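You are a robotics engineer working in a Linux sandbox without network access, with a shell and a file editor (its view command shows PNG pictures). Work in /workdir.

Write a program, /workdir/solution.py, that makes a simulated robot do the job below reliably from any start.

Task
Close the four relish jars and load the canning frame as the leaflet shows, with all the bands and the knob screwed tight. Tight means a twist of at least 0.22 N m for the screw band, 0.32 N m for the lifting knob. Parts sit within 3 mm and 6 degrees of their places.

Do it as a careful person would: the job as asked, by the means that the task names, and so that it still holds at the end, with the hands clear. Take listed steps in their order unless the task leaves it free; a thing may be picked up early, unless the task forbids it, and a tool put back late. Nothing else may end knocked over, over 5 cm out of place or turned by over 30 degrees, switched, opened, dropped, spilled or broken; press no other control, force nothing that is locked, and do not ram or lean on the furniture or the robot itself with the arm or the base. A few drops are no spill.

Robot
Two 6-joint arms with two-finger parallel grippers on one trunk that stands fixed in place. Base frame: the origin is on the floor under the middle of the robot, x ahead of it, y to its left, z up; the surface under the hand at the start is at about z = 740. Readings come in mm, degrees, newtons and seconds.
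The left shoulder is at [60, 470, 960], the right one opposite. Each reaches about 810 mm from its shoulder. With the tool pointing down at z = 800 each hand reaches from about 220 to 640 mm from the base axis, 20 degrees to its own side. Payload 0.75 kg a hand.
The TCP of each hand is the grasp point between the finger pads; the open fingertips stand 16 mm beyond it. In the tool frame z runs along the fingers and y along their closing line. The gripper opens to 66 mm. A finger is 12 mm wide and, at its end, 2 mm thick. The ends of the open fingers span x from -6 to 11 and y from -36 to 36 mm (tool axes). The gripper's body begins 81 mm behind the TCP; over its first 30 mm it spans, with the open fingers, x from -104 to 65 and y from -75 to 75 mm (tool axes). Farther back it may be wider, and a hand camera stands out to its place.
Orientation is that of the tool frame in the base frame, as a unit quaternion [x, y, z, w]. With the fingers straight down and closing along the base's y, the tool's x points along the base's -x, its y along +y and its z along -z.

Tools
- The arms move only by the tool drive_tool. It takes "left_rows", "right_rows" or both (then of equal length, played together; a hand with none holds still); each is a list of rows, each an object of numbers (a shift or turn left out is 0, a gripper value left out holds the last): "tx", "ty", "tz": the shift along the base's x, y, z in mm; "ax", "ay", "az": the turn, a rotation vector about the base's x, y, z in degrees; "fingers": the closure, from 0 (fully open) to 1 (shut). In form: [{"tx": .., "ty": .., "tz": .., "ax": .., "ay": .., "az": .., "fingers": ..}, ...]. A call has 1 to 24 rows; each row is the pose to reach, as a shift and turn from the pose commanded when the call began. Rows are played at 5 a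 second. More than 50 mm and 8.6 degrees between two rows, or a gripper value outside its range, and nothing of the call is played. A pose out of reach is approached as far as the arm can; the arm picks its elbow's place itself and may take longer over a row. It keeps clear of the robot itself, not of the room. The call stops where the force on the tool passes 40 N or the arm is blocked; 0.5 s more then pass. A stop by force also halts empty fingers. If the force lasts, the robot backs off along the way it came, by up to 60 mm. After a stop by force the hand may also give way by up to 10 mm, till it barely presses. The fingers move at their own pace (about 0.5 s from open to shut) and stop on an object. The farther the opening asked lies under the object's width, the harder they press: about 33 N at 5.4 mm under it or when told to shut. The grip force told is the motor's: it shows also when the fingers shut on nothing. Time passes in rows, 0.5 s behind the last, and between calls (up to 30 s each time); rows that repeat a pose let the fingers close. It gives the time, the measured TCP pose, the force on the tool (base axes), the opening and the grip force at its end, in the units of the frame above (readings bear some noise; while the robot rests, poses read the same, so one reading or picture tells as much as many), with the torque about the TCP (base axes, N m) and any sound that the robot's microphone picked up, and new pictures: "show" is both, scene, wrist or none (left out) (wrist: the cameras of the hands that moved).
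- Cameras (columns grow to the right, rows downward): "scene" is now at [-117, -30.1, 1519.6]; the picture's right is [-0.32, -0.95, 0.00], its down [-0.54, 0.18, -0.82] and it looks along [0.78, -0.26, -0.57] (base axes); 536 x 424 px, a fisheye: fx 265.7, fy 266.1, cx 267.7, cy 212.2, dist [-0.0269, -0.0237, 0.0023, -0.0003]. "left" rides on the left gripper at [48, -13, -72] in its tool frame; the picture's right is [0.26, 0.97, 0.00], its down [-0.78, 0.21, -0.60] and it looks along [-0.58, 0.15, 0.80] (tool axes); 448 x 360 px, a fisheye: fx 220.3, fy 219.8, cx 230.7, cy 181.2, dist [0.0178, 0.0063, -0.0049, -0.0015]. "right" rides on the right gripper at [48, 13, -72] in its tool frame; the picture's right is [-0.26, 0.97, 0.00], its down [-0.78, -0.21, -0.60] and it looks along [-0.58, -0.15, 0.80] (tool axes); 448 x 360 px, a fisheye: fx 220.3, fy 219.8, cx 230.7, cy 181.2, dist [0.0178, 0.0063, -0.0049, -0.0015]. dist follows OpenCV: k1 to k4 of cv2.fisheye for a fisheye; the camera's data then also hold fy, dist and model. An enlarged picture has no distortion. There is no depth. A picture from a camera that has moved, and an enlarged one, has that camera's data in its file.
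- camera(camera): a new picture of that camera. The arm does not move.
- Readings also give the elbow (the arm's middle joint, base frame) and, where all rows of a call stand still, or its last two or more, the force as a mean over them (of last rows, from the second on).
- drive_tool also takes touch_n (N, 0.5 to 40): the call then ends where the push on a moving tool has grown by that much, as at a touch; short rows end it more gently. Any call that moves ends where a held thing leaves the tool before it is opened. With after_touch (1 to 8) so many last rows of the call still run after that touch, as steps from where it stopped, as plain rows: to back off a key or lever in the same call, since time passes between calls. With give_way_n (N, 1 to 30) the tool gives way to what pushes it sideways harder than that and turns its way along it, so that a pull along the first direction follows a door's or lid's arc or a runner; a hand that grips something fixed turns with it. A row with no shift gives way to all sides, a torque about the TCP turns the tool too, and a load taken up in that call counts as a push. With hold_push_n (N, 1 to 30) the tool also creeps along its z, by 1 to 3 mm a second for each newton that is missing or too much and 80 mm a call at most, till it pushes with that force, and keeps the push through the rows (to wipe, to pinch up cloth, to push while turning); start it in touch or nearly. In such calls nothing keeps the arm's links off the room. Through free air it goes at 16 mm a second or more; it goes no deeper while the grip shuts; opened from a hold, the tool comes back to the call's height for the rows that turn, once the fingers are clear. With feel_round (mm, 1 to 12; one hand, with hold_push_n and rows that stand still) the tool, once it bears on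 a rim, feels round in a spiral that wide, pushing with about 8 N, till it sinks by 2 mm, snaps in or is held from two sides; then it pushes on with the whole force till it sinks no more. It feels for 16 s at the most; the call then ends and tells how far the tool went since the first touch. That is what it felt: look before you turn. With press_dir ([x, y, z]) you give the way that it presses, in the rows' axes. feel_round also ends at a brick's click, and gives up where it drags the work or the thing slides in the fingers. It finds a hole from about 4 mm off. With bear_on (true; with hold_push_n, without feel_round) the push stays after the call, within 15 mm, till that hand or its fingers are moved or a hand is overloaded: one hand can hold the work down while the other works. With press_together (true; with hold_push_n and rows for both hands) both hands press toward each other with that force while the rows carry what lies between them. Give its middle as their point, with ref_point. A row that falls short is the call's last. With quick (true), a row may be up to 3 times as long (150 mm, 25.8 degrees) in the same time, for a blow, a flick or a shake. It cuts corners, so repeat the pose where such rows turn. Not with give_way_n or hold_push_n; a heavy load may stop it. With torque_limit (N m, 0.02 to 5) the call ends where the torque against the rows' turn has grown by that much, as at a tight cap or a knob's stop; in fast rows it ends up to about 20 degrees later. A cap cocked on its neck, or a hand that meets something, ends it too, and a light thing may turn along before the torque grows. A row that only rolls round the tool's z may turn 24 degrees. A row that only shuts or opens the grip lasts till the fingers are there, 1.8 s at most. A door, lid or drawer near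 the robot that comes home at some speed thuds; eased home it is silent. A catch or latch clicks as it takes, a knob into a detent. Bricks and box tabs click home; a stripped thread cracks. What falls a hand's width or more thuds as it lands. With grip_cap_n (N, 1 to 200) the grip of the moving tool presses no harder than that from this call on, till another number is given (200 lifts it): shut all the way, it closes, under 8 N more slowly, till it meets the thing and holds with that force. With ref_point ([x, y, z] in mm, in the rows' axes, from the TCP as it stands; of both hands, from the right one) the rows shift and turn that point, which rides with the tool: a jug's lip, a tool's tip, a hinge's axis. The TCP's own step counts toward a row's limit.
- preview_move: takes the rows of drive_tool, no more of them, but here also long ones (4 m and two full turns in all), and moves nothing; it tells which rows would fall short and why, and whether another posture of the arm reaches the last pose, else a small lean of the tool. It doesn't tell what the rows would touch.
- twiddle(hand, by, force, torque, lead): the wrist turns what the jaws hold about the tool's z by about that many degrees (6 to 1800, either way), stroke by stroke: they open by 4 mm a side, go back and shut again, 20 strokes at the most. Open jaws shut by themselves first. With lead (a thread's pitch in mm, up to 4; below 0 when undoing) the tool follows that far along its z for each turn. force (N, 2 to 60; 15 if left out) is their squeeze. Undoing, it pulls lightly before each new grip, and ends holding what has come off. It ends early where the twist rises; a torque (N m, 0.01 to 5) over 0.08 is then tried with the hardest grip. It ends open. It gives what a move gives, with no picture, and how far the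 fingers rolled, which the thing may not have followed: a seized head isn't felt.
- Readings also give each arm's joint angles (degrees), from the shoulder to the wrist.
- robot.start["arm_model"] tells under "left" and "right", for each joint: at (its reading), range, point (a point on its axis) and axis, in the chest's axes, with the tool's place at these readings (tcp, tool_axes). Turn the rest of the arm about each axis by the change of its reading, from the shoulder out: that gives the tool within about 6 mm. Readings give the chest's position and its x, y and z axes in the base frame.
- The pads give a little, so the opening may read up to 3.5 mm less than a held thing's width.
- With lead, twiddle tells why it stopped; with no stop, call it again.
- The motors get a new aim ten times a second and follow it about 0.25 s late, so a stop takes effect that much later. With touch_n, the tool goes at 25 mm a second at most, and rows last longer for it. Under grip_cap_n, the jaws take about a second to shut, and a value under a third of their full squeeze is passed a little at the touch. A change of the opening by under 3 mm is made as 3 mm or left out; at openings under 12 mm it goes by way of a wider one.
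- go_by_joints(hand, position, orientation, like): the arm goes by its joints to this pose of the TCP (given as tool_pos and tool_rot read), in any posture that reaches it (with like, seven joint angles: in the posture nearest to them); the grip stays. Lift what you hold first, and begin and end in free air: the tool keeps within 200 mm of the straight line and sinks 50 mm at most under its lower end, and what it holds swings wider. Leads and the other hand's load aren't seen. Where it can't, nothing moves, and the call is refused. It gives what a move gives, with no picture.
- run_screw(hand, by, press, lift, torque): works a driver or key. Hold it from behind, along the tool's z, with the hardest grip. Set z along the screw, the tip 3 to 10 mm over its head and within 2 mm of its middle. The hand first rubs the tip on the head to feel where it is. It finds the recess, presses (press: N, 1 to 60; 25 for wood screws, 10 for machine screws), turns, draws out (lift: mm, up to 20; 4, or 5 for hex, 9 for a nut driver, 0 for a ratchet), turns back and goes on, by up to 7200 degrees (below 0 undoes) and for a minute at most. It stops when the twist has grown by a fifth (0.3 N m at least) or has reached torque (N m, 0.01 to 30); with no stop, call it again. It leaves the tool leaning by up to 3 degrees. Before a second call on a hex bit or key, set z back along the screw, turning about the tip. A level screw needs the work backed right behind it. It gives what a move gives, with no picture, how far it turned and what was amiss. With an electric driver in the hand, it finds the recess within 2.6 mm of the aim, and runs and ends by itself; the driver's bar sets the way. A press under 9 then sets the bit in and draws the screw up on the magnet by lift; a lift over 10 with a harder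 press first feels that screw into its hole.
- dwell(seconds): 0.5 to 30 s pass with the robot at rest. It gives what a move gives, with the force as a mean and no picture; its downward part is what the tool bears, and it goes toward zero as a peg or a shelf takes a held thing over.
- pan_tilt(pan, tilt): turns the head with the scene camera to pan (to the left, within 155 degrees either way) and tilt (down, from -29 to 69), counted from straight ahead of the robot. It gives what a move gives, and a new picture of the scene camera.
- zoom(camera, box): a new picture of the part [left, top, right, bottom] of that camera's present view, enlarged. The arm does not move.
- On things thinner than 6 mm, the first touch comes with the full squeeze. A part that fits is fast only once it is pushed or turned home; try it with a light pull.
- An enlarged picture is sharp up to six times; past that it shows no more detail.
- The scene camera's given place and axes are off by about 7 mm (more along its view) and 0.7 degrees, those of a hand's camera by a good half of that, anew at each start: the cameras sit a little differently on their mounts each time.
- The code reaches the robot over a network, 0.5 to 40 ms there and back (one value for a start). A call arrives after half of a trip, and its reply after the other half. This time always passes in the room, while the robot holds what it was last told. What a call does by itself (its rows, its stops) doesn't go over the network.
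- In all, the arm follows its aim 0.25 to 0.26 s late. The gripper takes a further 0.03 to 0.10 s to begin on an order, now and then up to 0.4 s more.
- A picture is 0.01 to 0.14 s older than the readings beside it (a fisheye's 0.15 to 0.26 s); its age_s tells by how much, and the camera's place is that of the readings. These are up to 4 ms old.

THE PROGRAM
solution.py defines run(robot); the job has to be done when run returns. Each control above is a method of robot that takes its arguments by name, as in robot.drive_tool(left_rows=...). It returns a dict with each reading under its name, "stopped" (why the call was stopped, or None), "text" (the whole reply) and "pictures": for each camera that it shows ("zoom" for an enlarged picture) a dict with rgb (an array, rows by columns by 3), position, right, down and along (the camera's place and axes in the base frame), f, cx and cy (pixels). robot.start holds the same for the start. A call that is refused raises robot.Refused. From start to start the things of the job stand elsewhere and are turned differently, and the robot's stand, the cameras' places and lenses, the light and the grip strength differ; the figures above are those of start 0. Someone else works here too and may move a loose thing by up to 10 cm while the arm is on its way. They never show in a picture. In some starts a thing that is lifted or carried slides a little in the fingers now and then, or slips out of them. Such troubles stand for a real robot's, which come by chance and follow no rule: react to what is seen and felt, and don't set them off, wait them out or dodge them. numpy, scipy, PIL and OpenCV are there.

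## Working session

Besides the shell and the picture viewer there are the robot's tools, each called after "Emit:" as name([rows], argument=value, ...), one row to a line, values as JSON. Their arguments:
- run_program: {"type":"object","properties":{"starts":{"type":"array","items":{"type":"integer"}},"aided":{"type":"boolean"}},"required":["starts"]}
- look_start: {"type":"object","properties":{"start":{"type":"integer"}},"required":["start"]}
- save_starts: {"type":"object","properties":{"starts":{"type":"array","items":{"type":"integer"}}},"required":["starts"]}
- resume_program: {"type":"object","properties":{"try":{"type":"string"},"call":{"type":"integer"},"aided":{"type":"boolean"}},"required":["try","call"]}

Start 0 reads:
clock: 0.0
left_tool_pos: [326.0, 137.3, 1035.0]
left_tool_rot: [0.001, 1.0, 0.005, -0.004]
left_wrist_force: [0.2, -0.2, -0.3]
left_moment: [0.0, -0.01, -0.01]
left_finger_gap: 66.0
left_finger_force: 0.0
left_joint angles: [51.3, 13.7, 0.0, 76.9, 0.1, 90.2, 51.2]
left_elbow: [140.1, 370.0, 1236.9]
right_tool_pos: [413.4, -224.4, 1008.0]
right_tool_rot: [-0.001, 1.0, -0.004, -0.004]
right_wrist_force: [0.5, -1.0, 0.0]
right_moment: [-0.01, 0.0, 0.0]
right_finger_gap: 66.0
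right_finger_force: 0.1
right_joint angles: [34.8, 14.6, 0.0, 80.6, -0.1, 85.3, 34.7]
right_elbow: [170.1, -394.1, 1235.2]
chest position: [0.1, -0.0, 960.2]
chest axes: [[1.0, 0.0, 0.0], [0.0, 1.0, 0.0], [0.0, 0.0, 1.0]]
head pan, tilt: [-18.5, 34.7]
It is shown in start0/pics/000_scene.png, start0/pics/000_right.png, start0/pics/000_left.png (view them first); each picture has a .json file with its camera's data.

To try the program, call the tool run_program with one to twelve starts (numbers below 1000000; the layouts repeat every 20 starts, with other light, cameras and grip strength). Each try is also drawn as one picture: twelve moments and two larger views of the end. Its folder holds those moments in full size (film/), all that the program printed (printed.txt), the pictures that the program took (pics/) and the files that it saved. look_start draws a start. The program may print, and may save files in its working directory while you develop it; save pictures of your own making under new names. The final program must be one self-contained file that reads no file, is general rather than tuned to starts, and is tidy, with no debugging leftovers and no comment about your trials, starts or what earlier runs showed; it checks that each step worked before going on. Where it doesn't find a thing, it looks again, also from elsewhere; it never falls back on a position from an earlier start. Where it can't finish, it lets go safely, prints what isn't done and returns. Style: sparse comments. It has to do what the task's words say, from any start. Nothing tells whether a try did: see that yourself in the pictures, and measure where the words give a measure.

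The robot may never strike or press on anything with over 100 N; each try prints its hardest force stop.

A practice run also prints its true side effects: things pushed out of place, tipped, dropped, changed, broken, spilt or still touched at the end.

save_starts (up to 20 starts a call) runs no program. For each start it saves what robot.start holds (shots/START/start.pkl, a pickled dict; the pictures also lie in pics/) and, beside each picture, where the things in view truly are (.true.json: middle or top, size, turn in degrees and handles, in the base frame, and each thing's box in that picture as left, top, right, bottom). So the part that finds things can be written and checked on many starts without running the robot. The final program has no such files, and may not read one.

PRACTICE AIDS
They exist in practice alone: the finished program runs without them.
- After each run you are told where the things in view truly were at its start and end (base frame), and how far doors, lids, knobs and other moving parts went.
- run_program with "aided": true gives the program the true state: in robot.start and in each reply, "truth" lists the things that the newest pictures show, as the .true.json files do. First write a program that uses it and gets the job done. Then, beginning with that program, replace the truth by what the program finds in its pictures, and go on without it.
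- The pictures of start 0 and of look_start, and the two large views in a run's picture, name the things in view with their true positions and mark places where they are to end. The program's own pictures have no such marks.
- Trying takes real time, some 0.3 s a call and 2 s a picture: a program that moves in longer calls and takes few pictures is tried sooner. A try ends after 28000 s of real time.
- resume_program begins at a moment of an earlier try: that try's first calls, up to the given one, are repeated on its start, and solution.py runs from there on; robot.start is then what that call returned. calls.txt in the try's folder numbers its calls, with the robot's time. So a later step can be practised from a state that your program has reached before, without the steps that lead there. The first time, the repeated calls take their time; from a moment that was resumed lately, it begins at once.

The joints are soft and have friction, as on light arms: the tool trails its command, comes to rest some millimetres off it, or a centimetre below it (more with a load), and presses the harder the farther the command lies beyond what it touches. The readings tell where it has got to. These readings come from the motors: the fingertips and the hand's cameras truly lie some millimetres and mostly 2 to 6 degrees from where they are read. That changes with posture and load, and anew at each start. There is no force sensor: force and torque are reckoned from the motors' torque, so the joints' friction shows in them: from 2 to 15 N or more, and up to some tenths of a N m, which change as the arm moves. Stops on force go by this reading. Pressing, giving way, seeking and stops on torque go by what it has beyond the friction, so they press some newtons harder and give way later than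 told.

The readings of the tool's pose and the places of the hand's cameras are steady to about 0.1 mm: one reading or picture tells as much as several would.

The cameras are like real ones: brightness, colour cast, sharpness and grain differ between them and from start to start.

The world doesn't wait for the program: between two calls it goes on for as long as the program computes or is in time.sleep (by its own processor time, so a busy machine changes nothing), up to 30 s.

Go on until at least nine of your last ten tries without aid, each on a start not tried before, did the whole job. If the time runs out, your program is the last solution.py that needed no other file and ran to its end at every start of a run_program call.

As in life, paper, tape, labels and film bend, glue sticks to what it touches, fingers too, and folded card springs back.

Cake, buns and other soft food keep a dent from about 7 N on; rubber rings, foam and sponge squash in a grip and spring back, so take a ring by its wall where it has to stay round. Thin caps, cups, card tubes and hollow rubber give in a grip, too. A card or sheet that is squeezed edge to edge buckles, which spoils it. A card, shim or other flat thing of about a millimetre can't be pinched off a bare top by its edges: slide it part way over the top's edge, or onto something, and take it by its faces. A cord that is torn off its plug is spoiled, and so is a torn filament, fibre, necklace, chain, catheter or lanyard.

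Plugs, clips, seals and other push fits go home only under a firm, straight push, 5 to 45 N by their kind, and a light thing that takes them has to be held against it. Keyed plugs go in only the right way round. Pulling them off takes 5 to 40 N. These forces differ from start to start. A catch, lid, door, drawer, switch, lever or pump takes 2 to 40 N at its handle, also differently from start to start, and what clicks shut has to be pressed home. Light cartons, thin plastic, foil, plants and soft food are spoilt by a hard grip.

```bash
cd /workdir; ls -laR . | head -50; cat start0/pics/*.json; nproc; free -g; python3 -c "import cv2, scipy, numpy; print(cv2.__version__, scipy.__version__, numpy.__version__)"
```

```text
.:
total 16
drwxr-xr-x  4 agent agent 4096 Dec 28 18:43 .
drwxr-xr-x 22 root  root  4096 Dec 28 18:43 ..
drwxr-xr-x  2 agent agent 4096 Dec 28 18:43 pics
drwxr-xr-x  3 agent agent 4096 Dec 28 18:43 start0

./pics:
total 8
drwxr-xr-x 2 agent agent 4096 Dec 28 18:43 .
drwxr-xr-x 4 agent agent 4096 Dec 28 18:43 ..

./start0:
total 12
drwxr-xr-x 3 agent agent 4096 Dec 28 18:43 .
drwxr-xr-x 4 agent agent 4096 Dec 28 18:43 ..
drwxr-xr-x 2 agent agent 4096 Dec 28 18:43 pics

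./start0/pics:
total 804
drwxr-xr-x 2 agent agent   4096 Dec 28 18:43 .
drwxr-xr-x 3 agent agent   4096 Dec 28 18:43 ..
-rw-r--r-- 1 agent agent    271 Jan  1  1970 000_left.json
-rw-r--r-- 1 agent agent 273396 Jan  1  1970 000_left.png
-rw-r--r-- 1 agent agent    275 Jan  1  1970 000_right.json
-rw-r--r-- 1 agent agent 229229 Jan  1  1970 000_right.png
-rw-r--r-- 1 agent agent    275 Jan  1  1970 000_scene.json
-rw-r--r-- 1 agent agent 298610 Jan  1  1970 000_scene.png
{"position": [278.7, 124.0, 1108.3], "right": [-0.2555, 0.9668, 0.0109], "down": [0.781, 0.1998, 0.5917], "along": [0.5699, 0.1597, -0.806], "f": 220.3, "cx": 230.7, "cy": 181.2, "fy": 219.8, "dist": [0.0178, 0.0063, -0.0049, -0.0015], "model": "fisheye", "age_s": 0.194}{"position": [365.2, -211.2, 1080.8], "right": [0.2533, 0.9674, -0.0078], "down": [0.7801, -0.1995, 0.593], "along": [0.5721, -0.1563, -0.8051], "f": 220.3, "cx": 230.7, "cy": 181.2, "fy": 219.8, "dist": [0.0178, 0.0063, -0.0049, -0.0015], "model": "fisheye", "age_s": 0.207}{"position": [-117.0, -30.1, 1519.6], "right": [-0.317, -0.9484, 0.0], "down": [-0.5405, 0.1806, -0.8217], "along": [0.7794, -0.2605, -0.5699], "f": 265.7, "cx": 267.7, "cy": 212.2, "fy": 266.1, "dist": [-0.0269, -0.0237, 0.0023, -0.0003], "model": "fisheye", "age_s": 0.207}2
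               total        used        free      shared  buff/cache   available
Mem:               3           0           3           0           0           3
Swap:              0           0           0
4.12.0 1.16.1 2.3.5
```

View /workdir/start0/pics/000_scene.png

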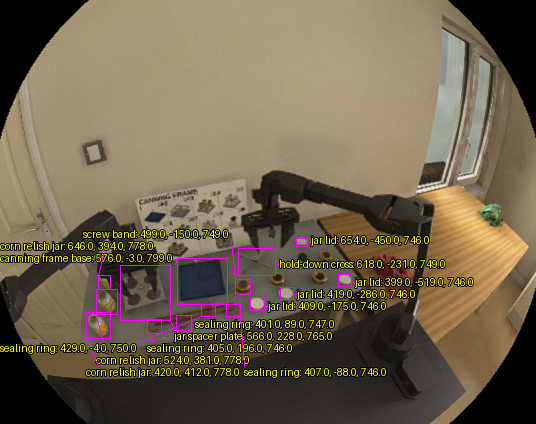

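View /workdir/start0/pics/000_right.png

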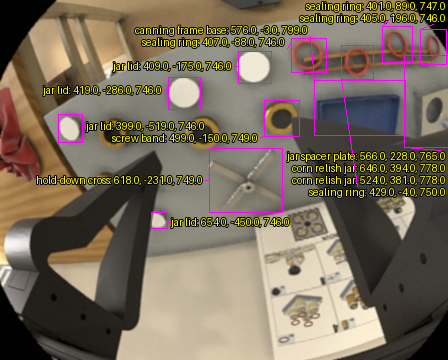

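View /workdir/start0/pics/000_left.png

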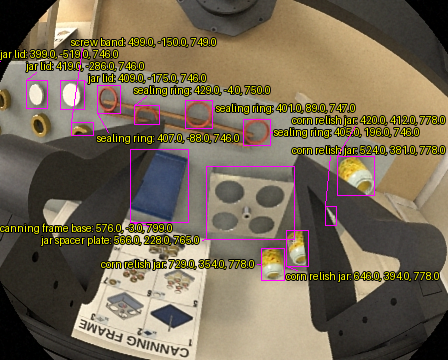

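Emit:
save_starts(starts=[0,1,2,3,4,5,6,7,8,9,10,11,12,13,14,15,16,17,18,19])

```text
shots/0: start.pkl, pics/000_scene.true.json, pics/000_right.true.json, pics/000_left.true.json
shots/1: start.pkl, pics/000_scene.true.json, pics/000_right.true.json, pics/000_left.true.json
shots/2: start.pkl, pics/000_scene.true.json, pics/000_right.true.json, pics/000_left.true.json
shots/3: start.pkl, pics/000_scene.true.json, pics/000_right.true.json, pics/000_left.true.json
shots/4: start.pkl, pics/000_scene.true.json, pics/000_right.true.json, pics/000_left.true.json
shots/5: start.pkl, pics/000_scene.true.json, pics/000_right.true.json, pics/000_left.true.json
shots/6: start.pkl, pics/000_scene.true.json, pics/000_right.true.json, pics/000_left.true.json
shots/7: start.pkl, pics/000_scene.true.json, pics/000_right.true.json, pics/000_left.true.json
shots/8: start.pkl, pics/000_scene.true.json, pics/000_right.true.json, pics/000_left.true.json
shots/9: start.pkl, pics/000_scene.true.json, pics/000_right.true.json, pics/000_left.true.json
shots/10: start.pkl, pics/000_scene.true.json, pics/000_right.true.json, pics/000_left.true.json
shots/11: start.pkl, pics/000_scene.true.json, pics/000_right.true.json, pics/000_left.true.json
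shots/12: start.pkl, pics/000_scene.true.json, pics/000_right.true.json, pics/000_left.true.json
shots/13: start.pkl, pics/000_scene.true.json, pics/000_right.true.json, pics/000_left.true.json
shots/14: start.pkl, pics/000_scene.true.json, pics/000_right.true.json, pics/000_left.true.json
shots/15: start.pkl, pics/000_scene.true.json, pics/000_right.true.json, pics/000_left.true.json
shots/16: start.pkl, pics/000_scene.true.json, pics/000_right.true.json, pics/000_left.true.json
shots/17: start.pkl, pics/000_scene.true.json, pics/000_right.true.json, pics/000_left.true.json
shots/18: start.pkl, pics/000_scene.true.json, pics/000_right.true.json, pics/000_left.true.json
shots/19: start.pkl, pics/000_scene.true.json, pics/000_right.true.json, pics/000_left.true.json
```

Emit:
look_start(start=1)

```text
clock: 0.0
left_tool_pos: [277.6, 84.9, 1076.4]
left_tool_rot: [0.0, 1.0, 0.006, -0.003]
left_wrist_force: [0.7, -0.1, 0.2]
left_moment: [-0.03, 0.0, 0.01]
left_finger_gap: 66.0
left_finger_force: 0.0
left_joint angles: [60.5, 18.0, 0.0, 62.6, 0.0, 100.2, 60.5]
left_elbow: [133.1, 340.0, 1227.2]
right_tool_pos: [351.8, -227.0, 1069.0]
right_tool_rot: [-0.001, 1.0, -0.004, -0.004]
right_wrist_force: [0.2, 0.1, 0.0]
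right_moment: [0.01, -0.02, -0.02]
right_finger_gap: 66.0
right_finger_force: 0.1
right_joint angles: [39.8, 4.4, 0.0, 82.8, 0.0, 93.5, 39.7]
right_elbow: [123.1, -417.0, 1254.0]
chest position: [-0.1, -0.1, 959.9]
chest axes: [[1.0, 0.0, 0.0], [0.0, 1.0, 0.0], [0.0, 0.0, 1.0]]
head pan, tilt: [3.5, 26.8]
pictures: runs/002_start1/pics/000_scene.png, runs/002_start1/pics/000_right.png, runs/002_start1/pics/000_left.png
```

```bash
cd /workdir; cat shots/0/pics/000_scene.true.json | head -c 6000; echo; python3 -c "
import pickle
s=pickle.load(open('shots/0/start.pkl','rb'))
for k,v in s.items():
    if k=='pictures':
        for c,p in v.items(): print(c,{a:(b if a!='rgb' else b.shape) for a,b in p.items()})
    else: print(k,repr(v))
"
```

```text
{"time_s": 0.0, "things": [{"name": "canning frame base", "centre": [576.0, -3.0, 799.0], "size": [170.0, 170.0, 118.0], "yaw": -94.0, "tilt": 0, "foot_top_z": [740.0, 858.0], "box": [177, 258, 227, 304]}, {"name": "jar spacer plate", "centre": [566.0, 228.0, 765.0], "size": [162.0, 162.0, 50.0], "yaw": 8.0, "tilt": 0, "foot_top_z": [740.0, 790.0], "box": [120, 265, 170, 320]}, {"name": "corn relish jar", "centre": [646.0, 394.0, 778.0], "size": [56.0, 56.0, 75.0], "yaw": 3.0, "tilt": 0, "foot_top_z": [740.0, 815.0], "box": [98, 275, 110, 289]}, {"name": "sealing ring", "centre": [405.0, 196.0, 746.0], "size": [47.0, 47.0, 4.0], "yaw": -91.0, "tilt": 11, "foot_top_z": [738.0, 754.0], "box": [147, 319, 161, 333]}, {"name": "jar lid", "centre": [409.0, -175.0, 746.0], "size": [47.0, 47.0, 12.0], "yaw": -101.0, "tilt": 0, "foot_top_z": [740.0, 752.0], "box": [250, 297, 264, 310]}, {"name": "corn relish jar", "centre": [524.0, 381.0, 778.0], "size": [56.0, 56.0, 75.0], "yaw": -29.0, "tilt": 0, "foot_top_z": [740.0, 815.0], "box":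 [96, 289, 117, 314]}, {"name": "sealing ring", "centre": [401.0, 89.0, 747.0], "size": [47.0, 47.0, 4.0], "yaw": -90.0, "tilt": 14, "foot_top_z": [740.0, 755.0], "box": [176, 315, 191, 330]}, {"name": "jar lid", "centre": [419.0, -286.0, 746.0], "size": [47.0, 47.0, 12.0], "yaw": -86.0, "tilt": 0, "foot_top_z": [740.0, 752.0], "box": [280, 287, 293, 299]}, {"name": "corn relish jar", "centre": [420.0, 412.0, 778.0], "size": [56.0, 56.0, 75.0], "yaw": -178.0, "tilt": 0, "foot_top_z": [740.0, 815.0], "box": [86, 312, 110, 338]}, {"name": "sealing ring", "centre": [429.0, -4.0, 750.0], "size": [47.0, 47.0, 4.0], "yaw": -94.0, "tilt": 0, "foot_top_z": [748.0, 752.0], "box": [201, 304, 215, 316]}, {"name": "jar lid", "centre": [654.0, -450.0, 746.0], "size": [47.0, 47.0, 12.0], "yaw": 117.0, "tilt": 0, "foot_top_z": [740.0, 752.0], "box": [296, 238, 307, 246]}, {"name": "corn relish jar", "centre": [729.0, 354.0, 778.0], "size": [56.0, 56.0, 75.0], "yaw": 92.0, "tilt": 0, "foot_top_z": [740.0, 815.0]}, {"name": "sealing ring", "centre": [407.0, -88.0, 746.0], "size": [47.0, 47.0, 4.0], "yaw": -92.0, "tilt": 11, "foot_top_z": [739.0, 754.0], "box": [226, 304, 240, 316]}, {"name": "jar lid", "centre": [399.0, -519.0, 746.0], "size": [47.0, 47.0, 12.0], "yaw": -151.0, "tilt": 0, "foot_top_z": [740.0, 752.0], "box": [338, 274, 351, 286]}, {"name": "hold-down cross", "centre": [618.0, -231.0, 749.0], "size": [129.0, 129.0, 18.0], "yaw": -93.0, "tilt": 0, "foot_top_z": [740.0, 758.0], "box": [238, 248, 275, 275]}, {"name": "screw band", "centre": [499.0, -150.0, 749.0], "size": [54.0, 54.0, 19.0], "yaw": 108.0, "tilt": 0, "foot_top_z": [740.0, 759.0], "box": [235, 279, 250, 294]}]}
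stopped None
text 'clock: 0.0\nleft_tool_pos: [326.0, 137.3, 1035.0]\nleft_tool_rot: [0.001, 1.0, 0.005, -0.004]\nleft_wrist_force: [0.2, -0.2, -0.3]\nleft_moment: [0.0, -0.01, -0.01]\nleft_finger_gap: 66.0\nleft_finger_force: 0.0\nleft_joint angles: [51.3, 13.7, 0.0, 76.9, 0.1, 90.2, 51.2]\nleft_elbow: [140.1, 370.0, 1236.9]\nright_tool_pos: [413.4, -224.4, 1008.0]\nright_tool_rot: [-0.001, 1.0, -0.004, -0.004]\nright_wrist_force: [0.5, -1.0, 0.0]\nright_moment: [-0.01, 0.0, 0.0]\nright_finger_gap: 66.0\nright_finger_force: 0.1\nright_joint angles: [34.8, 14.6, 0.0, 80.6, -0.1, 85.3, 34.7]\nright_elbow: [170.1, -394.1, 1235.2]\nchest position: [0.1, -0.0, 960.2]\nchest axes: [[1.0, 0.0, 0.0], [0.0, 1.0, 0.0], [0.0, 0.0, 1.0]]\nhead pan, tilt: [-18.5, 34.7]'
clock 0.0
left_tool_pos [326.0, 137.3, 1035.0]
left_tool_rot [0.001, 1.0, 0.005, -0.004]
left_wrist_force [0.2, -0.2, -0.3]
left_moment [0.0, -0.01, -0.01]
left_finger_gap 66.0
left_finger_force 0.0
left_joint angles [51.3, 13.7, 0.0, 76.9, 0.1, 90.2, 51.2]
left_elbow [140.1, 370.0, 1236.9]
right_tool_pos [413.4, -224.4, 1008.0]
right_tool_rot [-0.001, 1.0, -0.004, -0.004]
right_wrist_force [0.5, -1.0, 0.0]
right_moment [-0.01, 0.0, 0.0]
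right_finger_gap 66.0
right_finger_force 0.1
right_joint angles [34.8, 14.6, 0.0, 80.6, -0.1, 85.3, 34.7]
right_elbow [170.1, -394.1, 1235.2]
chest position [0.1, -0.0, 960.2]
chest axes [[1.0, 0.0, 0.0], [0.0, 1.0, 0.0], [0.0, 0.0, 1.0]]
head pan, tilt [-18.5, 34.7]
scene {'position': array([-117. ,  -30.1, 1519.6]), 'right': array([-0.317 , -0.9484,  0.    ]), 'down': array([-0.5405,  0.1806, -0.8217]), 'along': array([ 0.7794, -0.2605, -0.5699]), 'f': 265.7, 'cx': 267.7, 'cy': 212.2, 'fy': 266.1, 'dist': array([-0.0269, -0.0237,  0.0023, -0.0003]), 'model': 'fisheye', 'age_s': 0.207, 'rgb': (424, 536, 3)}
right {'position': array([ 365.2, -211.2, 1080.8]), 'right': array([ 0.2533,  0.9674, -0.0078]), 'down': array([ 0.7801, -0.1995,  0.593 ]), 'along': array([ 0.5721, -0.1563, -0.8051]), 'f': 220.3, 'cx': 230.7, 'cy': 181.2, 'fy': 219.8, 'dist': array([ 0.0178,  0.0063, -0.0049, -0.0015]), 'model': 'fisheye', 'age_s': 0.207, 'rgb': (360, 448, 3)}
left {'position': array([ 278.7,  124. , 1108.3]), 'right': array([-0.2555,  0.9668,  0.0109]), 'down': array([0.781 , 0.1998, 0.5917]), 'along': array([ 0.5699,  0.1597, -0.806 ]), 'f': 220.3, 'cx': 230.7, 'cy': 181.2, 'fy': 219.8, 'dist': array([ 0.0178,  0.0063, -0.0049, -0.0015]), 'model': 'fisheye', 'age_s': 0.194, 'rgb': (360, 448, 3)}
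arm_model {'left': {'at': [51.32, 13.66, 0.0, 76.89, 0.12, 90.19, 51.2], 'range': [[-175.0, 175.0], [-104.0, 70.0], [0.0, 0.0], [2.0, 178.0], [-175.0, 175.0], [-105.0, 126.0], [-175.0, 175.0]], 'point': [[60.0, 470.0, -48.1], [60.0, 470.0, 0.0], [60.0, 470.0, 0.0], [140.4, 369.5, 277.5], [265.4, 213.4, 275.6], [327.9, 135.3, 274.6], [326.9, 136.2, 169.9]], 'axis': [[0.0, 0.0, -1.0], [0.7807, 0.625, 0.0], [0.0, 0.0, 0.0], [0.7807, 0.625, 0.0], [-0.6249, 0.7806, 0.0095], [0.7806, 0.625, -0.0022], [0.0097, -0.0086, 0.9999]], 'slides': [False, False, False, False, False, False, False], 'tcp': [326.1, 137.1, 74.9], 'tool_axes': [[-1.0, 0.0013, 0.0089], [0.0014, 1.0, 0.0086], [-0.0089, 0.0086, -0.9999]]}, 'right': {'at': [34.84, 14.64, 0.0, 80.63, -0.07, 85.31, 34.68], 'range': [[-175.0, 175.0], [-104.0, 70.0], [0.0, 0.0], [2.0, 178.0], [-175.0, 175.0], [-105.0, 126.0], [-175.0, 175.0]], 'point': [[60.0, -470.0, -48.0], [60.0, -470.0, 0.0], [60.0, -470.0, 0.0], [169.5, -393.8, 275.2], [333.0, -280.0, 256.8], [414.7, -223.1, 247.7], [413.9, -223.8, 142.9]], 'axis': [[0.0, 0.0, 1.0], [-0.5713, 0.8207, 0.0], [0.0, 0.0, 0.0], [-0.5713, 0.8207, 0.0], [0.8173, 0.5689, -0.0918], [-0.5714, 0.8207, -0.0012], [-0.0076, -0.0067, -0.9999]], 'slides': [False, False, False, False, False, False, False], 'tcp': [413.3, -224.4, 47.9], 'tool_axes': [[-1.0, -0.002, 0.0068], [-0.0021, 1.0, -0.0067], [-0.0068, -0.0067, -1.0]]}}
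```

View /workdir/runs/002_start1/pics/000_scene.png

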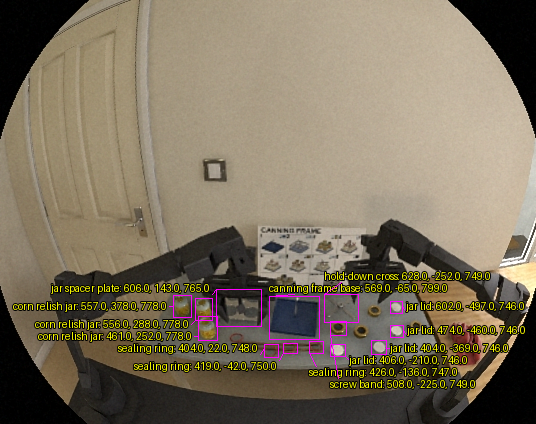

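```bash
cd /workdir; cat > solution.py <<'E'
def run(robot):
    r=robot.drive_tool(left_rows=[{"ty":40*i} for i in range(1,6)], right_rows=[{"ty":-40*i} for i in range(1,6)])
    r=robot.pan_tilt(pan=0,tilt=40)
    print(r['text'])
    for b in ([255,140,400,255],[260,150,330,205],[320,150,390,205],[260,190,330,245],[320,190,390,245]):
        r=robot.zoom(camera='scene',box=b)
        print(r['text'], {k:v for k,v in r['pictures']['zoom'].items() if k!='rgb'}, r['pictures']['zoom']['rgb'].shape)
    for b in ([170,210,270,300],[250,210,350,300],[330,210,440,310],[250,260,350,330]):
        r=robot.zoom(camera='scene',box=b)
    print(r.keys())
    print(r.get('truth'))
E
```

```text
(no output)
```

Emit:
run_program(starts=[1], aided=true)

```text
start 1: the program ran to its end; ended at 3 s after 11 calls; force stops 0; side effects: none; picture: runs/003_start1/film.png
truly, at the start (base frame, mm): canning frame base middle [569.0, -65.0, 799.0], turned 173.0 degrees; jar spacer plate middle [606.0, 143.0, 765.0], turned -91.0 degrees; corn relish jar middle [685.0, 301.0, 778.0], turned 83.0 degrees; sealing ring middle [453.0, 145.0, 746.0], turned -110.0 degrees; jar lid middle [406.0, -210.0, 746.0], turned 161.0 degrees; corn relish jar middle [556.0, 288.0, 778.0], turned 78.0 degrees; sealing ring middle [404.0, 22.0, 748.0], turned -88.0 degrees; jar lid middle [602.0, -497.0, 746.0], turned 77.0 degrees; corn relish jar middle [557.0, 378.0, 778.0], turned 162.0 degrees; sealing ring middle [419.0, -42.0, 750.0], turned -90.0 degrees; jar lid middle [404.0, -369.0, 746.0], turned -84.0 degrees; corn relish jar middle [461.0, 252.0, 778.0], turned 85.0 degrees; sealing ring middle [426.0, -136.0, 747.0], turned -87.0 degrees; jar lid middle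 [474.0, -460.0, 746.0], turned -26.0 degrees; hold-down cross middle [628.0, -252.0, 749.0], turned -96.0 degrees; screw band middle [508.0, -225.0, 749.0], turned 78.0 degrees
truly, at the end (base frame, mm): canning frame base middle [569.0, -65.0, 799.0], turned 173.0 degrees; jar spacer plate middle [606.0, 143.0, 765.0], turned -91.0 degrees; corn relish jar middle [685.0, 301.0, 778.0], turned 83.0 degrees; sealing ring middle [453.0, 145.0, 746.0], turned -110.0 degrees; jar lid middle [406.0, -210.0, 746.0], turned 161.0 degrees; corn relish jar middle [556.0, 288.0, 778.0], turned 78.0 degrees; sealing ring middle [404.0, 22.0, 748.0], turned -88.0 degrees; jar lid middle [602.0, -497.0, 746.0], turned 77.0 degrees; corn relish jar middle [557.0, 378.0, 778.0], turned 162.0 degrees; sealing ring middle [419.0, -42.0, 750.0], turned -90.0 degrees; jar lid middle [404.0, -369.0, 746.0], turned -84.0 degrees; corn relish jar middle [461.0, 252.0, 778.0], turned 85.0 degrees; sealing ring middle [426.0, -136.0, 747.0], turned -87.0 degrees; jar lid middle [474.0, -460.0, 746.0], turned -26.0 degrees; hold-down cross middle [628.0, -252.0, 749.0], turned -96.0 degrees; screw band middle [508.0, -225.0, 749.0], turned 78.0 degrees
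: array([ 7.670e-01,  5.000e-04, -6.417e-01]), 'f': 1769.3, 'cx': -353.8, 'cy': 229.1, 'age_s': 0.2} (536, 536, 3)
dict_keys(['stopped', 'text', '4.80 times; it has an f, cx and cy of its own', 'truth', 'pictures'])
[{'name': 'canning frame base', 'centre': [569.0, -65.0, 799.0], 'size': [170.0, 170.0, 118.0], 'yaw': 173.0, 'tilt': 0, 'foot_top_z': [740.0, 858.0]}, {'name': 'jar spacer plate', 'centre': [606.0, 143.0, 765.0], 'size': [162.0, 162.0, 50.0], 'yaw': -91.0, 'tilt': 0, 'foot_top_z': [740.0, 790.0]}, {'name': 'corn relish jar', 'centre': [685.0, 301.0, 778.0], 'size': [56.0, 56.0, 75.0], 'yaw': 83.0, 'tilt': 0, 'foot_top_z': [740.0, 815.0]}, {'name': 'sealing ring', 'centre': [453.0, 145.0, 746.0], 'size': [47.0, 47.0, 4.0], 'yaw': -110.0, 'tilt': 11, 'foot_top_z': [738.0, 754.0]}, {'name': 'jar lid', 'centre': [406.0, -210.0, 746.0], 'size': [47.0, 47.0, 12.0], 'yaw': 161.0, 'tilt': 0, 'foot_top_z': [740.0, 752.0]}, {'name': 'corn relish jar', 'centre': [556.0, 288.0, 778.0], 'size': [56.0, 56.0, 75.0], 'yaw': 78.0, 'tilt': 0, 'foot_top_z': [740.0, 815.0]}, {'name': 'sealing ring', 'centre': [404.0, 22.0, 748.0], 'size': [47.0, 47.0, 4.0], 'yaw': -88.0, 'tilt': 16, 'foot_top_z': [740.0, 757.0]}, {'name': 'jar lid', 'centre': [602.0, -497.0, 746.0], 'size': [47.0, 47.0, 12.0], 'yaw': 77.0, 'tilt': 0, 'foot_top_z': [740.0, 752.0]}, {'name': 'corn relish jar', 'centre': [557.0, 378.0, 778.0], 'size': [56.0, 56.0, 75.0], 'yaw': 162.0, 'tilt': 0, 'foot_top_z': [740.0, 815.0]}, {'name': 'sealing ring', 'centre': [419.0, -42.0, 750.0], 'size': [47.0, 47.0, 4.0], 'yaw': -90.0, 'tilt': 0, 'foot_top_z': [748.0, 752.0]}, {'name': 'jar lid', 'centre': [404.0, -369.0, 746.0], 'size': [47.0, 47.0, 12.0], 'yaw': -84.0, 'tilt': 0, 'foot_top_z': [740.0, 752.0]}, {'name': 'corn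 relish jar', 'centre': [461.0, 252.0, 778.0], 'size': [56.0, 56.0, 75.0], 'yaw': 85.0, 'tilt': 0, 'foot_top_z': [740.0, 815.0]}, {'name': 'sealing ring', 'centre': [426.0, -136.0, 747.0], 'size': [47.0, 47.0, 4.0], 'yaw': -87.0, 'tilt': 12, 'foot_top_z': [740.0, 754.0]}, {'name': 'jar lid', 'centre': [474.0, -460.0, 746.0], 'size': [47.0, 47.0, 12.0], 'yaw': -26.0, 'tilt': 0, 'foot_top_z': [740.0, 752.0]}, {'name': 'hold-down cross', 'centre': [628.0, -252.0, 749.0], 'size': [129.0, 129.0, 18.0], 'yaw': -96.0, 'tilt': 0, 'foot_top_z': [740.0, 758.0]}, {'name': 'screw band', 'centre': [508.0, -225.0, 749.0], 'size': [54.0, 54.0, 19.0], 'yaw': 78.0, 'tilt': 0, 'foot_top_z': [740.0, 759.0]}]
```

```bash
cd /workdir; ls -R runs/003_start1; cat runs/003_start1/calls.txt; head -c 2500 runs/003_start1/printed.txt
```

```text
runs/003_start1:
calls.txt
film
film.png
pics
printed.txt
solution.py

runs/003_start1/film:
00_0s.png
01_0s.png
02_0s.png
03_3s.png
04_3s.png
05_3s.png
06_3s.png
07_3s.png
08_3s.png
09_3s.png
10_3s.png
11_3s.png

runs/003_start1/pics:
000_left.json
000_left.png
000_right.json
000_right.png
000_scene.json
000_scene.png
002_scene.json
002_scene.png
003_zoom.json
003_zoom.png
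004_zoom.json
004_zoom.png
005_zoom.json
005_zoom.png
006_zoom.json
006_zoom.png
007_zoom.json
007_zoom.png
008_zoom.json
008_zoom.png
009_zoom.json
009_zoom.png
010_zoom.json
010_zoom.png
011_zoom.json
011_zoom.png
1 1.5 s drive_tool
2 2.7 s pan_tilt
3 2.7 s zoom
4 2.7 s zoom
5 2.7 s zoom
6 2.7 s zoom
7 2.8 s zoom
8 2.8 s zoom
9 2.8 s zoom
10 2.8 s zoom
11 2.8 s zoom
clock: 2.7
left_tool_pos: [279.4, 285.9, 1079.0]
left_tool_rot: [0.0, 1.0, 0.008, -0.009]
left_wrist_force: [2.9, -2.4, 2.1]
left_moment: [0.1, 0.04, -0.01]
left_finger_gap: 66.0
left_finger_force: 0.1
left_joint angles: [40.0, -12.9, 0.0, 100.4, 0.0, 93.8, 40.0]
left_elbow: [53.0, 475.9, 1266.2]
right_tool_pos: [352.6, -426.0, 1069.4]
right_tool_rot: [0.0, 1.0, -0.001, -0.007]
right_wrist_force: [3.8, 0.9, 1.8]
right_moment: [0.05, -0.07, 0.0]
right_finger_gap: 66.0
right_finger_force: 0.0
right_joint angles: [8.6, -11.4, 0.0, 100.8, 0.0, 91.5, 8.5]
right_elbow: [59.0, -469.9, 1265.8]
chest position: [-0.1, -0.1, 959.9]
chest axes: [[1.0, 0.0, 0.0], [0.0, 1.0, 0.0], [0.0, 0.0, 1.0]]
head pan, tilt: [0.0, 39.9]
3.27 times; it has an f, cx and cy of its own {'position': array([-115.6,    0. , 1511.2]), 'right': array([ 6.e-04, -1.e+00,  0.e+00]), 'down': array([-6.417e-01, -4.000e-04, -7.670e-01]), 'along': array([ 7.670e-01,  5.000e-04, -6.417e-01]), 'f': 869.7, 'cx': 42.4, 'cy': 324.2, 'age_s': 0.217} (536, 536, 3)
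7.37 times; it has an f, cx and cy of its own {'position': array([-115.6,    0. , 1511.2]), 'right': array([ 6.e-04, -1.e+00,  0.e+00]), 'down': array([-6.417e-01, -4.000e-04, -7.670e-01]), 'along': array([ 7.670e-01,  5.000e-04, -6.417e-01]), 'f': 1957.7, 'cx': 57.9, 'cy': 532.8, 'age_s': 0.204} (536, 536, 3)
6.47 times; it has an f, cx and cy of its own {'position': array([-115.6,    0. , 1511.2]), 'right': array([ 6.e-04, -1.e+00,  0.e+00]), 'down': array([-6.417e-01, -4.000e-04, -7.670e-01]), 'along': array([ 7.670e-01,  5.000e-04, -6.417e-01]), 'f': 1719.1, 'cx': -343.8, 'cy': 514.8, 'age_s': 0.214} (536, 536, 3)
7.48 times; it has an f, cx and cy of its own {'position': array([-115.6,    0. , 1511.2]), 'right': array([ 6.e-04, -1.e+00,  0.e+00]), 'down': array([-6.417e-01, -4.000e-04, -7.670e-01]), 'along': array([ 7.670e-01,  5.000e-04, -6.417e-01]), 'f': 1987.9, 'cx': 57.8, 'cy': 227.0, 'age_s': 0.19} (536, 536, 3)
6.66 times; it has an f, cx and cy of its own {'position': array([-115.6,    0. , 1511.2]), 'right': array([ 6.e-04, -1.e+00,  0.e+00]), 'down': array([-6.417e-01, -4.000e-04, -7.670e-01]), 'along': array([ 7.670e-01,  5.000e-04, -6.417e-01]), 'f': 1769.3, 'cx': -353.8, 'cy': 229.1, 'age_s': 0.2} (536, 536, 3)
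dict_keys(['stopped', 'text', '4.80 times; it has an f, cx and cy of its own', 'truth', 'pictures'])
[{'name': 'canning frame base', 'centre': [569.0, -65.0, 799.0], 'size': [170.0, 170.0, 118.0], 'yaw': 173.0, 'tilt': 
```

View /workdir/runs/003_start1/film.png

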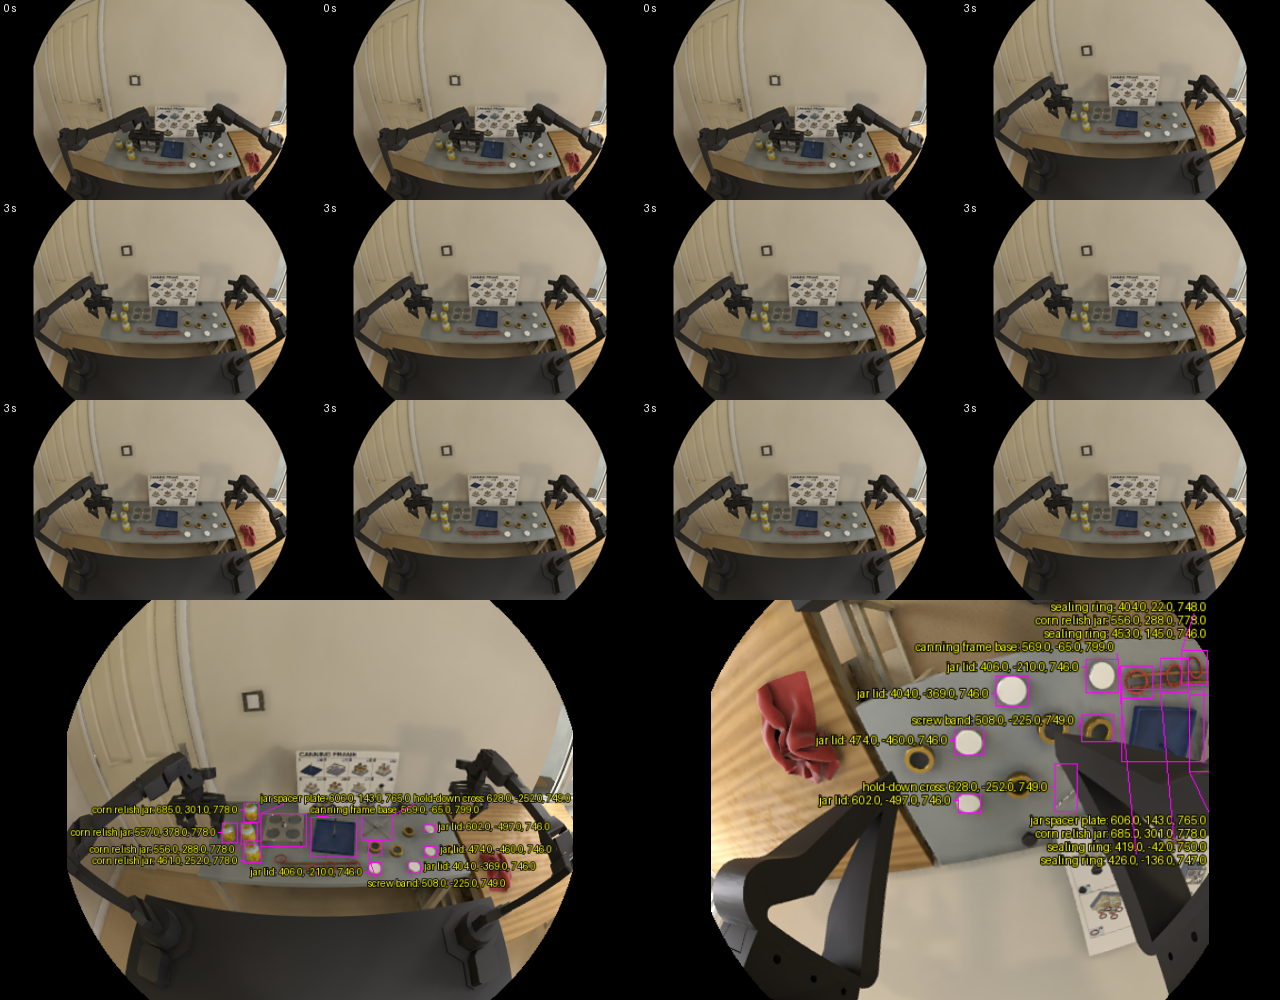

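View /workdir/runs/003_start1/pics/003_zoom.png

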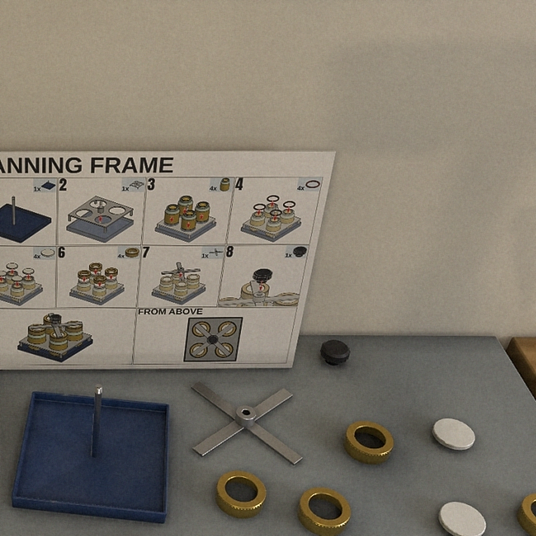

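```bash
cd /workdir; mkdir -p dev tmp; cat > dev/mont.py <<'E'
import sys
from PIL import Image
out=sys.argv[1]; cols=int(sys.argv[2]); sc=float(sys.argv[3])
ims=[Image.open(f).convert('RGB') for f in sys.argv[4:]]
ims=[i.resize((int(i.width*sc),int(i.height*sc)),Image.LANCZOS) for i in ims]
w=max(i.width for i in ims); h=max(i.height for i in ims)
rows=(len(ims)+cols-1)//cols
M=Image.new('RGB',(w*cols,h*rows))
for k,i in enumerate(ims): M.paste(i,((k%cols)*w,(k//cols)*h))
M.save(out)
E
cd runs/003_start1/pics; python3 ../../../dev/mont.py /workdir/tmp/a.png 2 1.3 004_zoom.png 005_zoom.png 006_zoom.png 007_zoom.png;  python3 ../../../dev/mont.py /workdir/tmp/b.png 2 1.3 008_zoom.png 009_zoom.png 010_zoom.png 011_zoom.png
```

```text
(no output)
```

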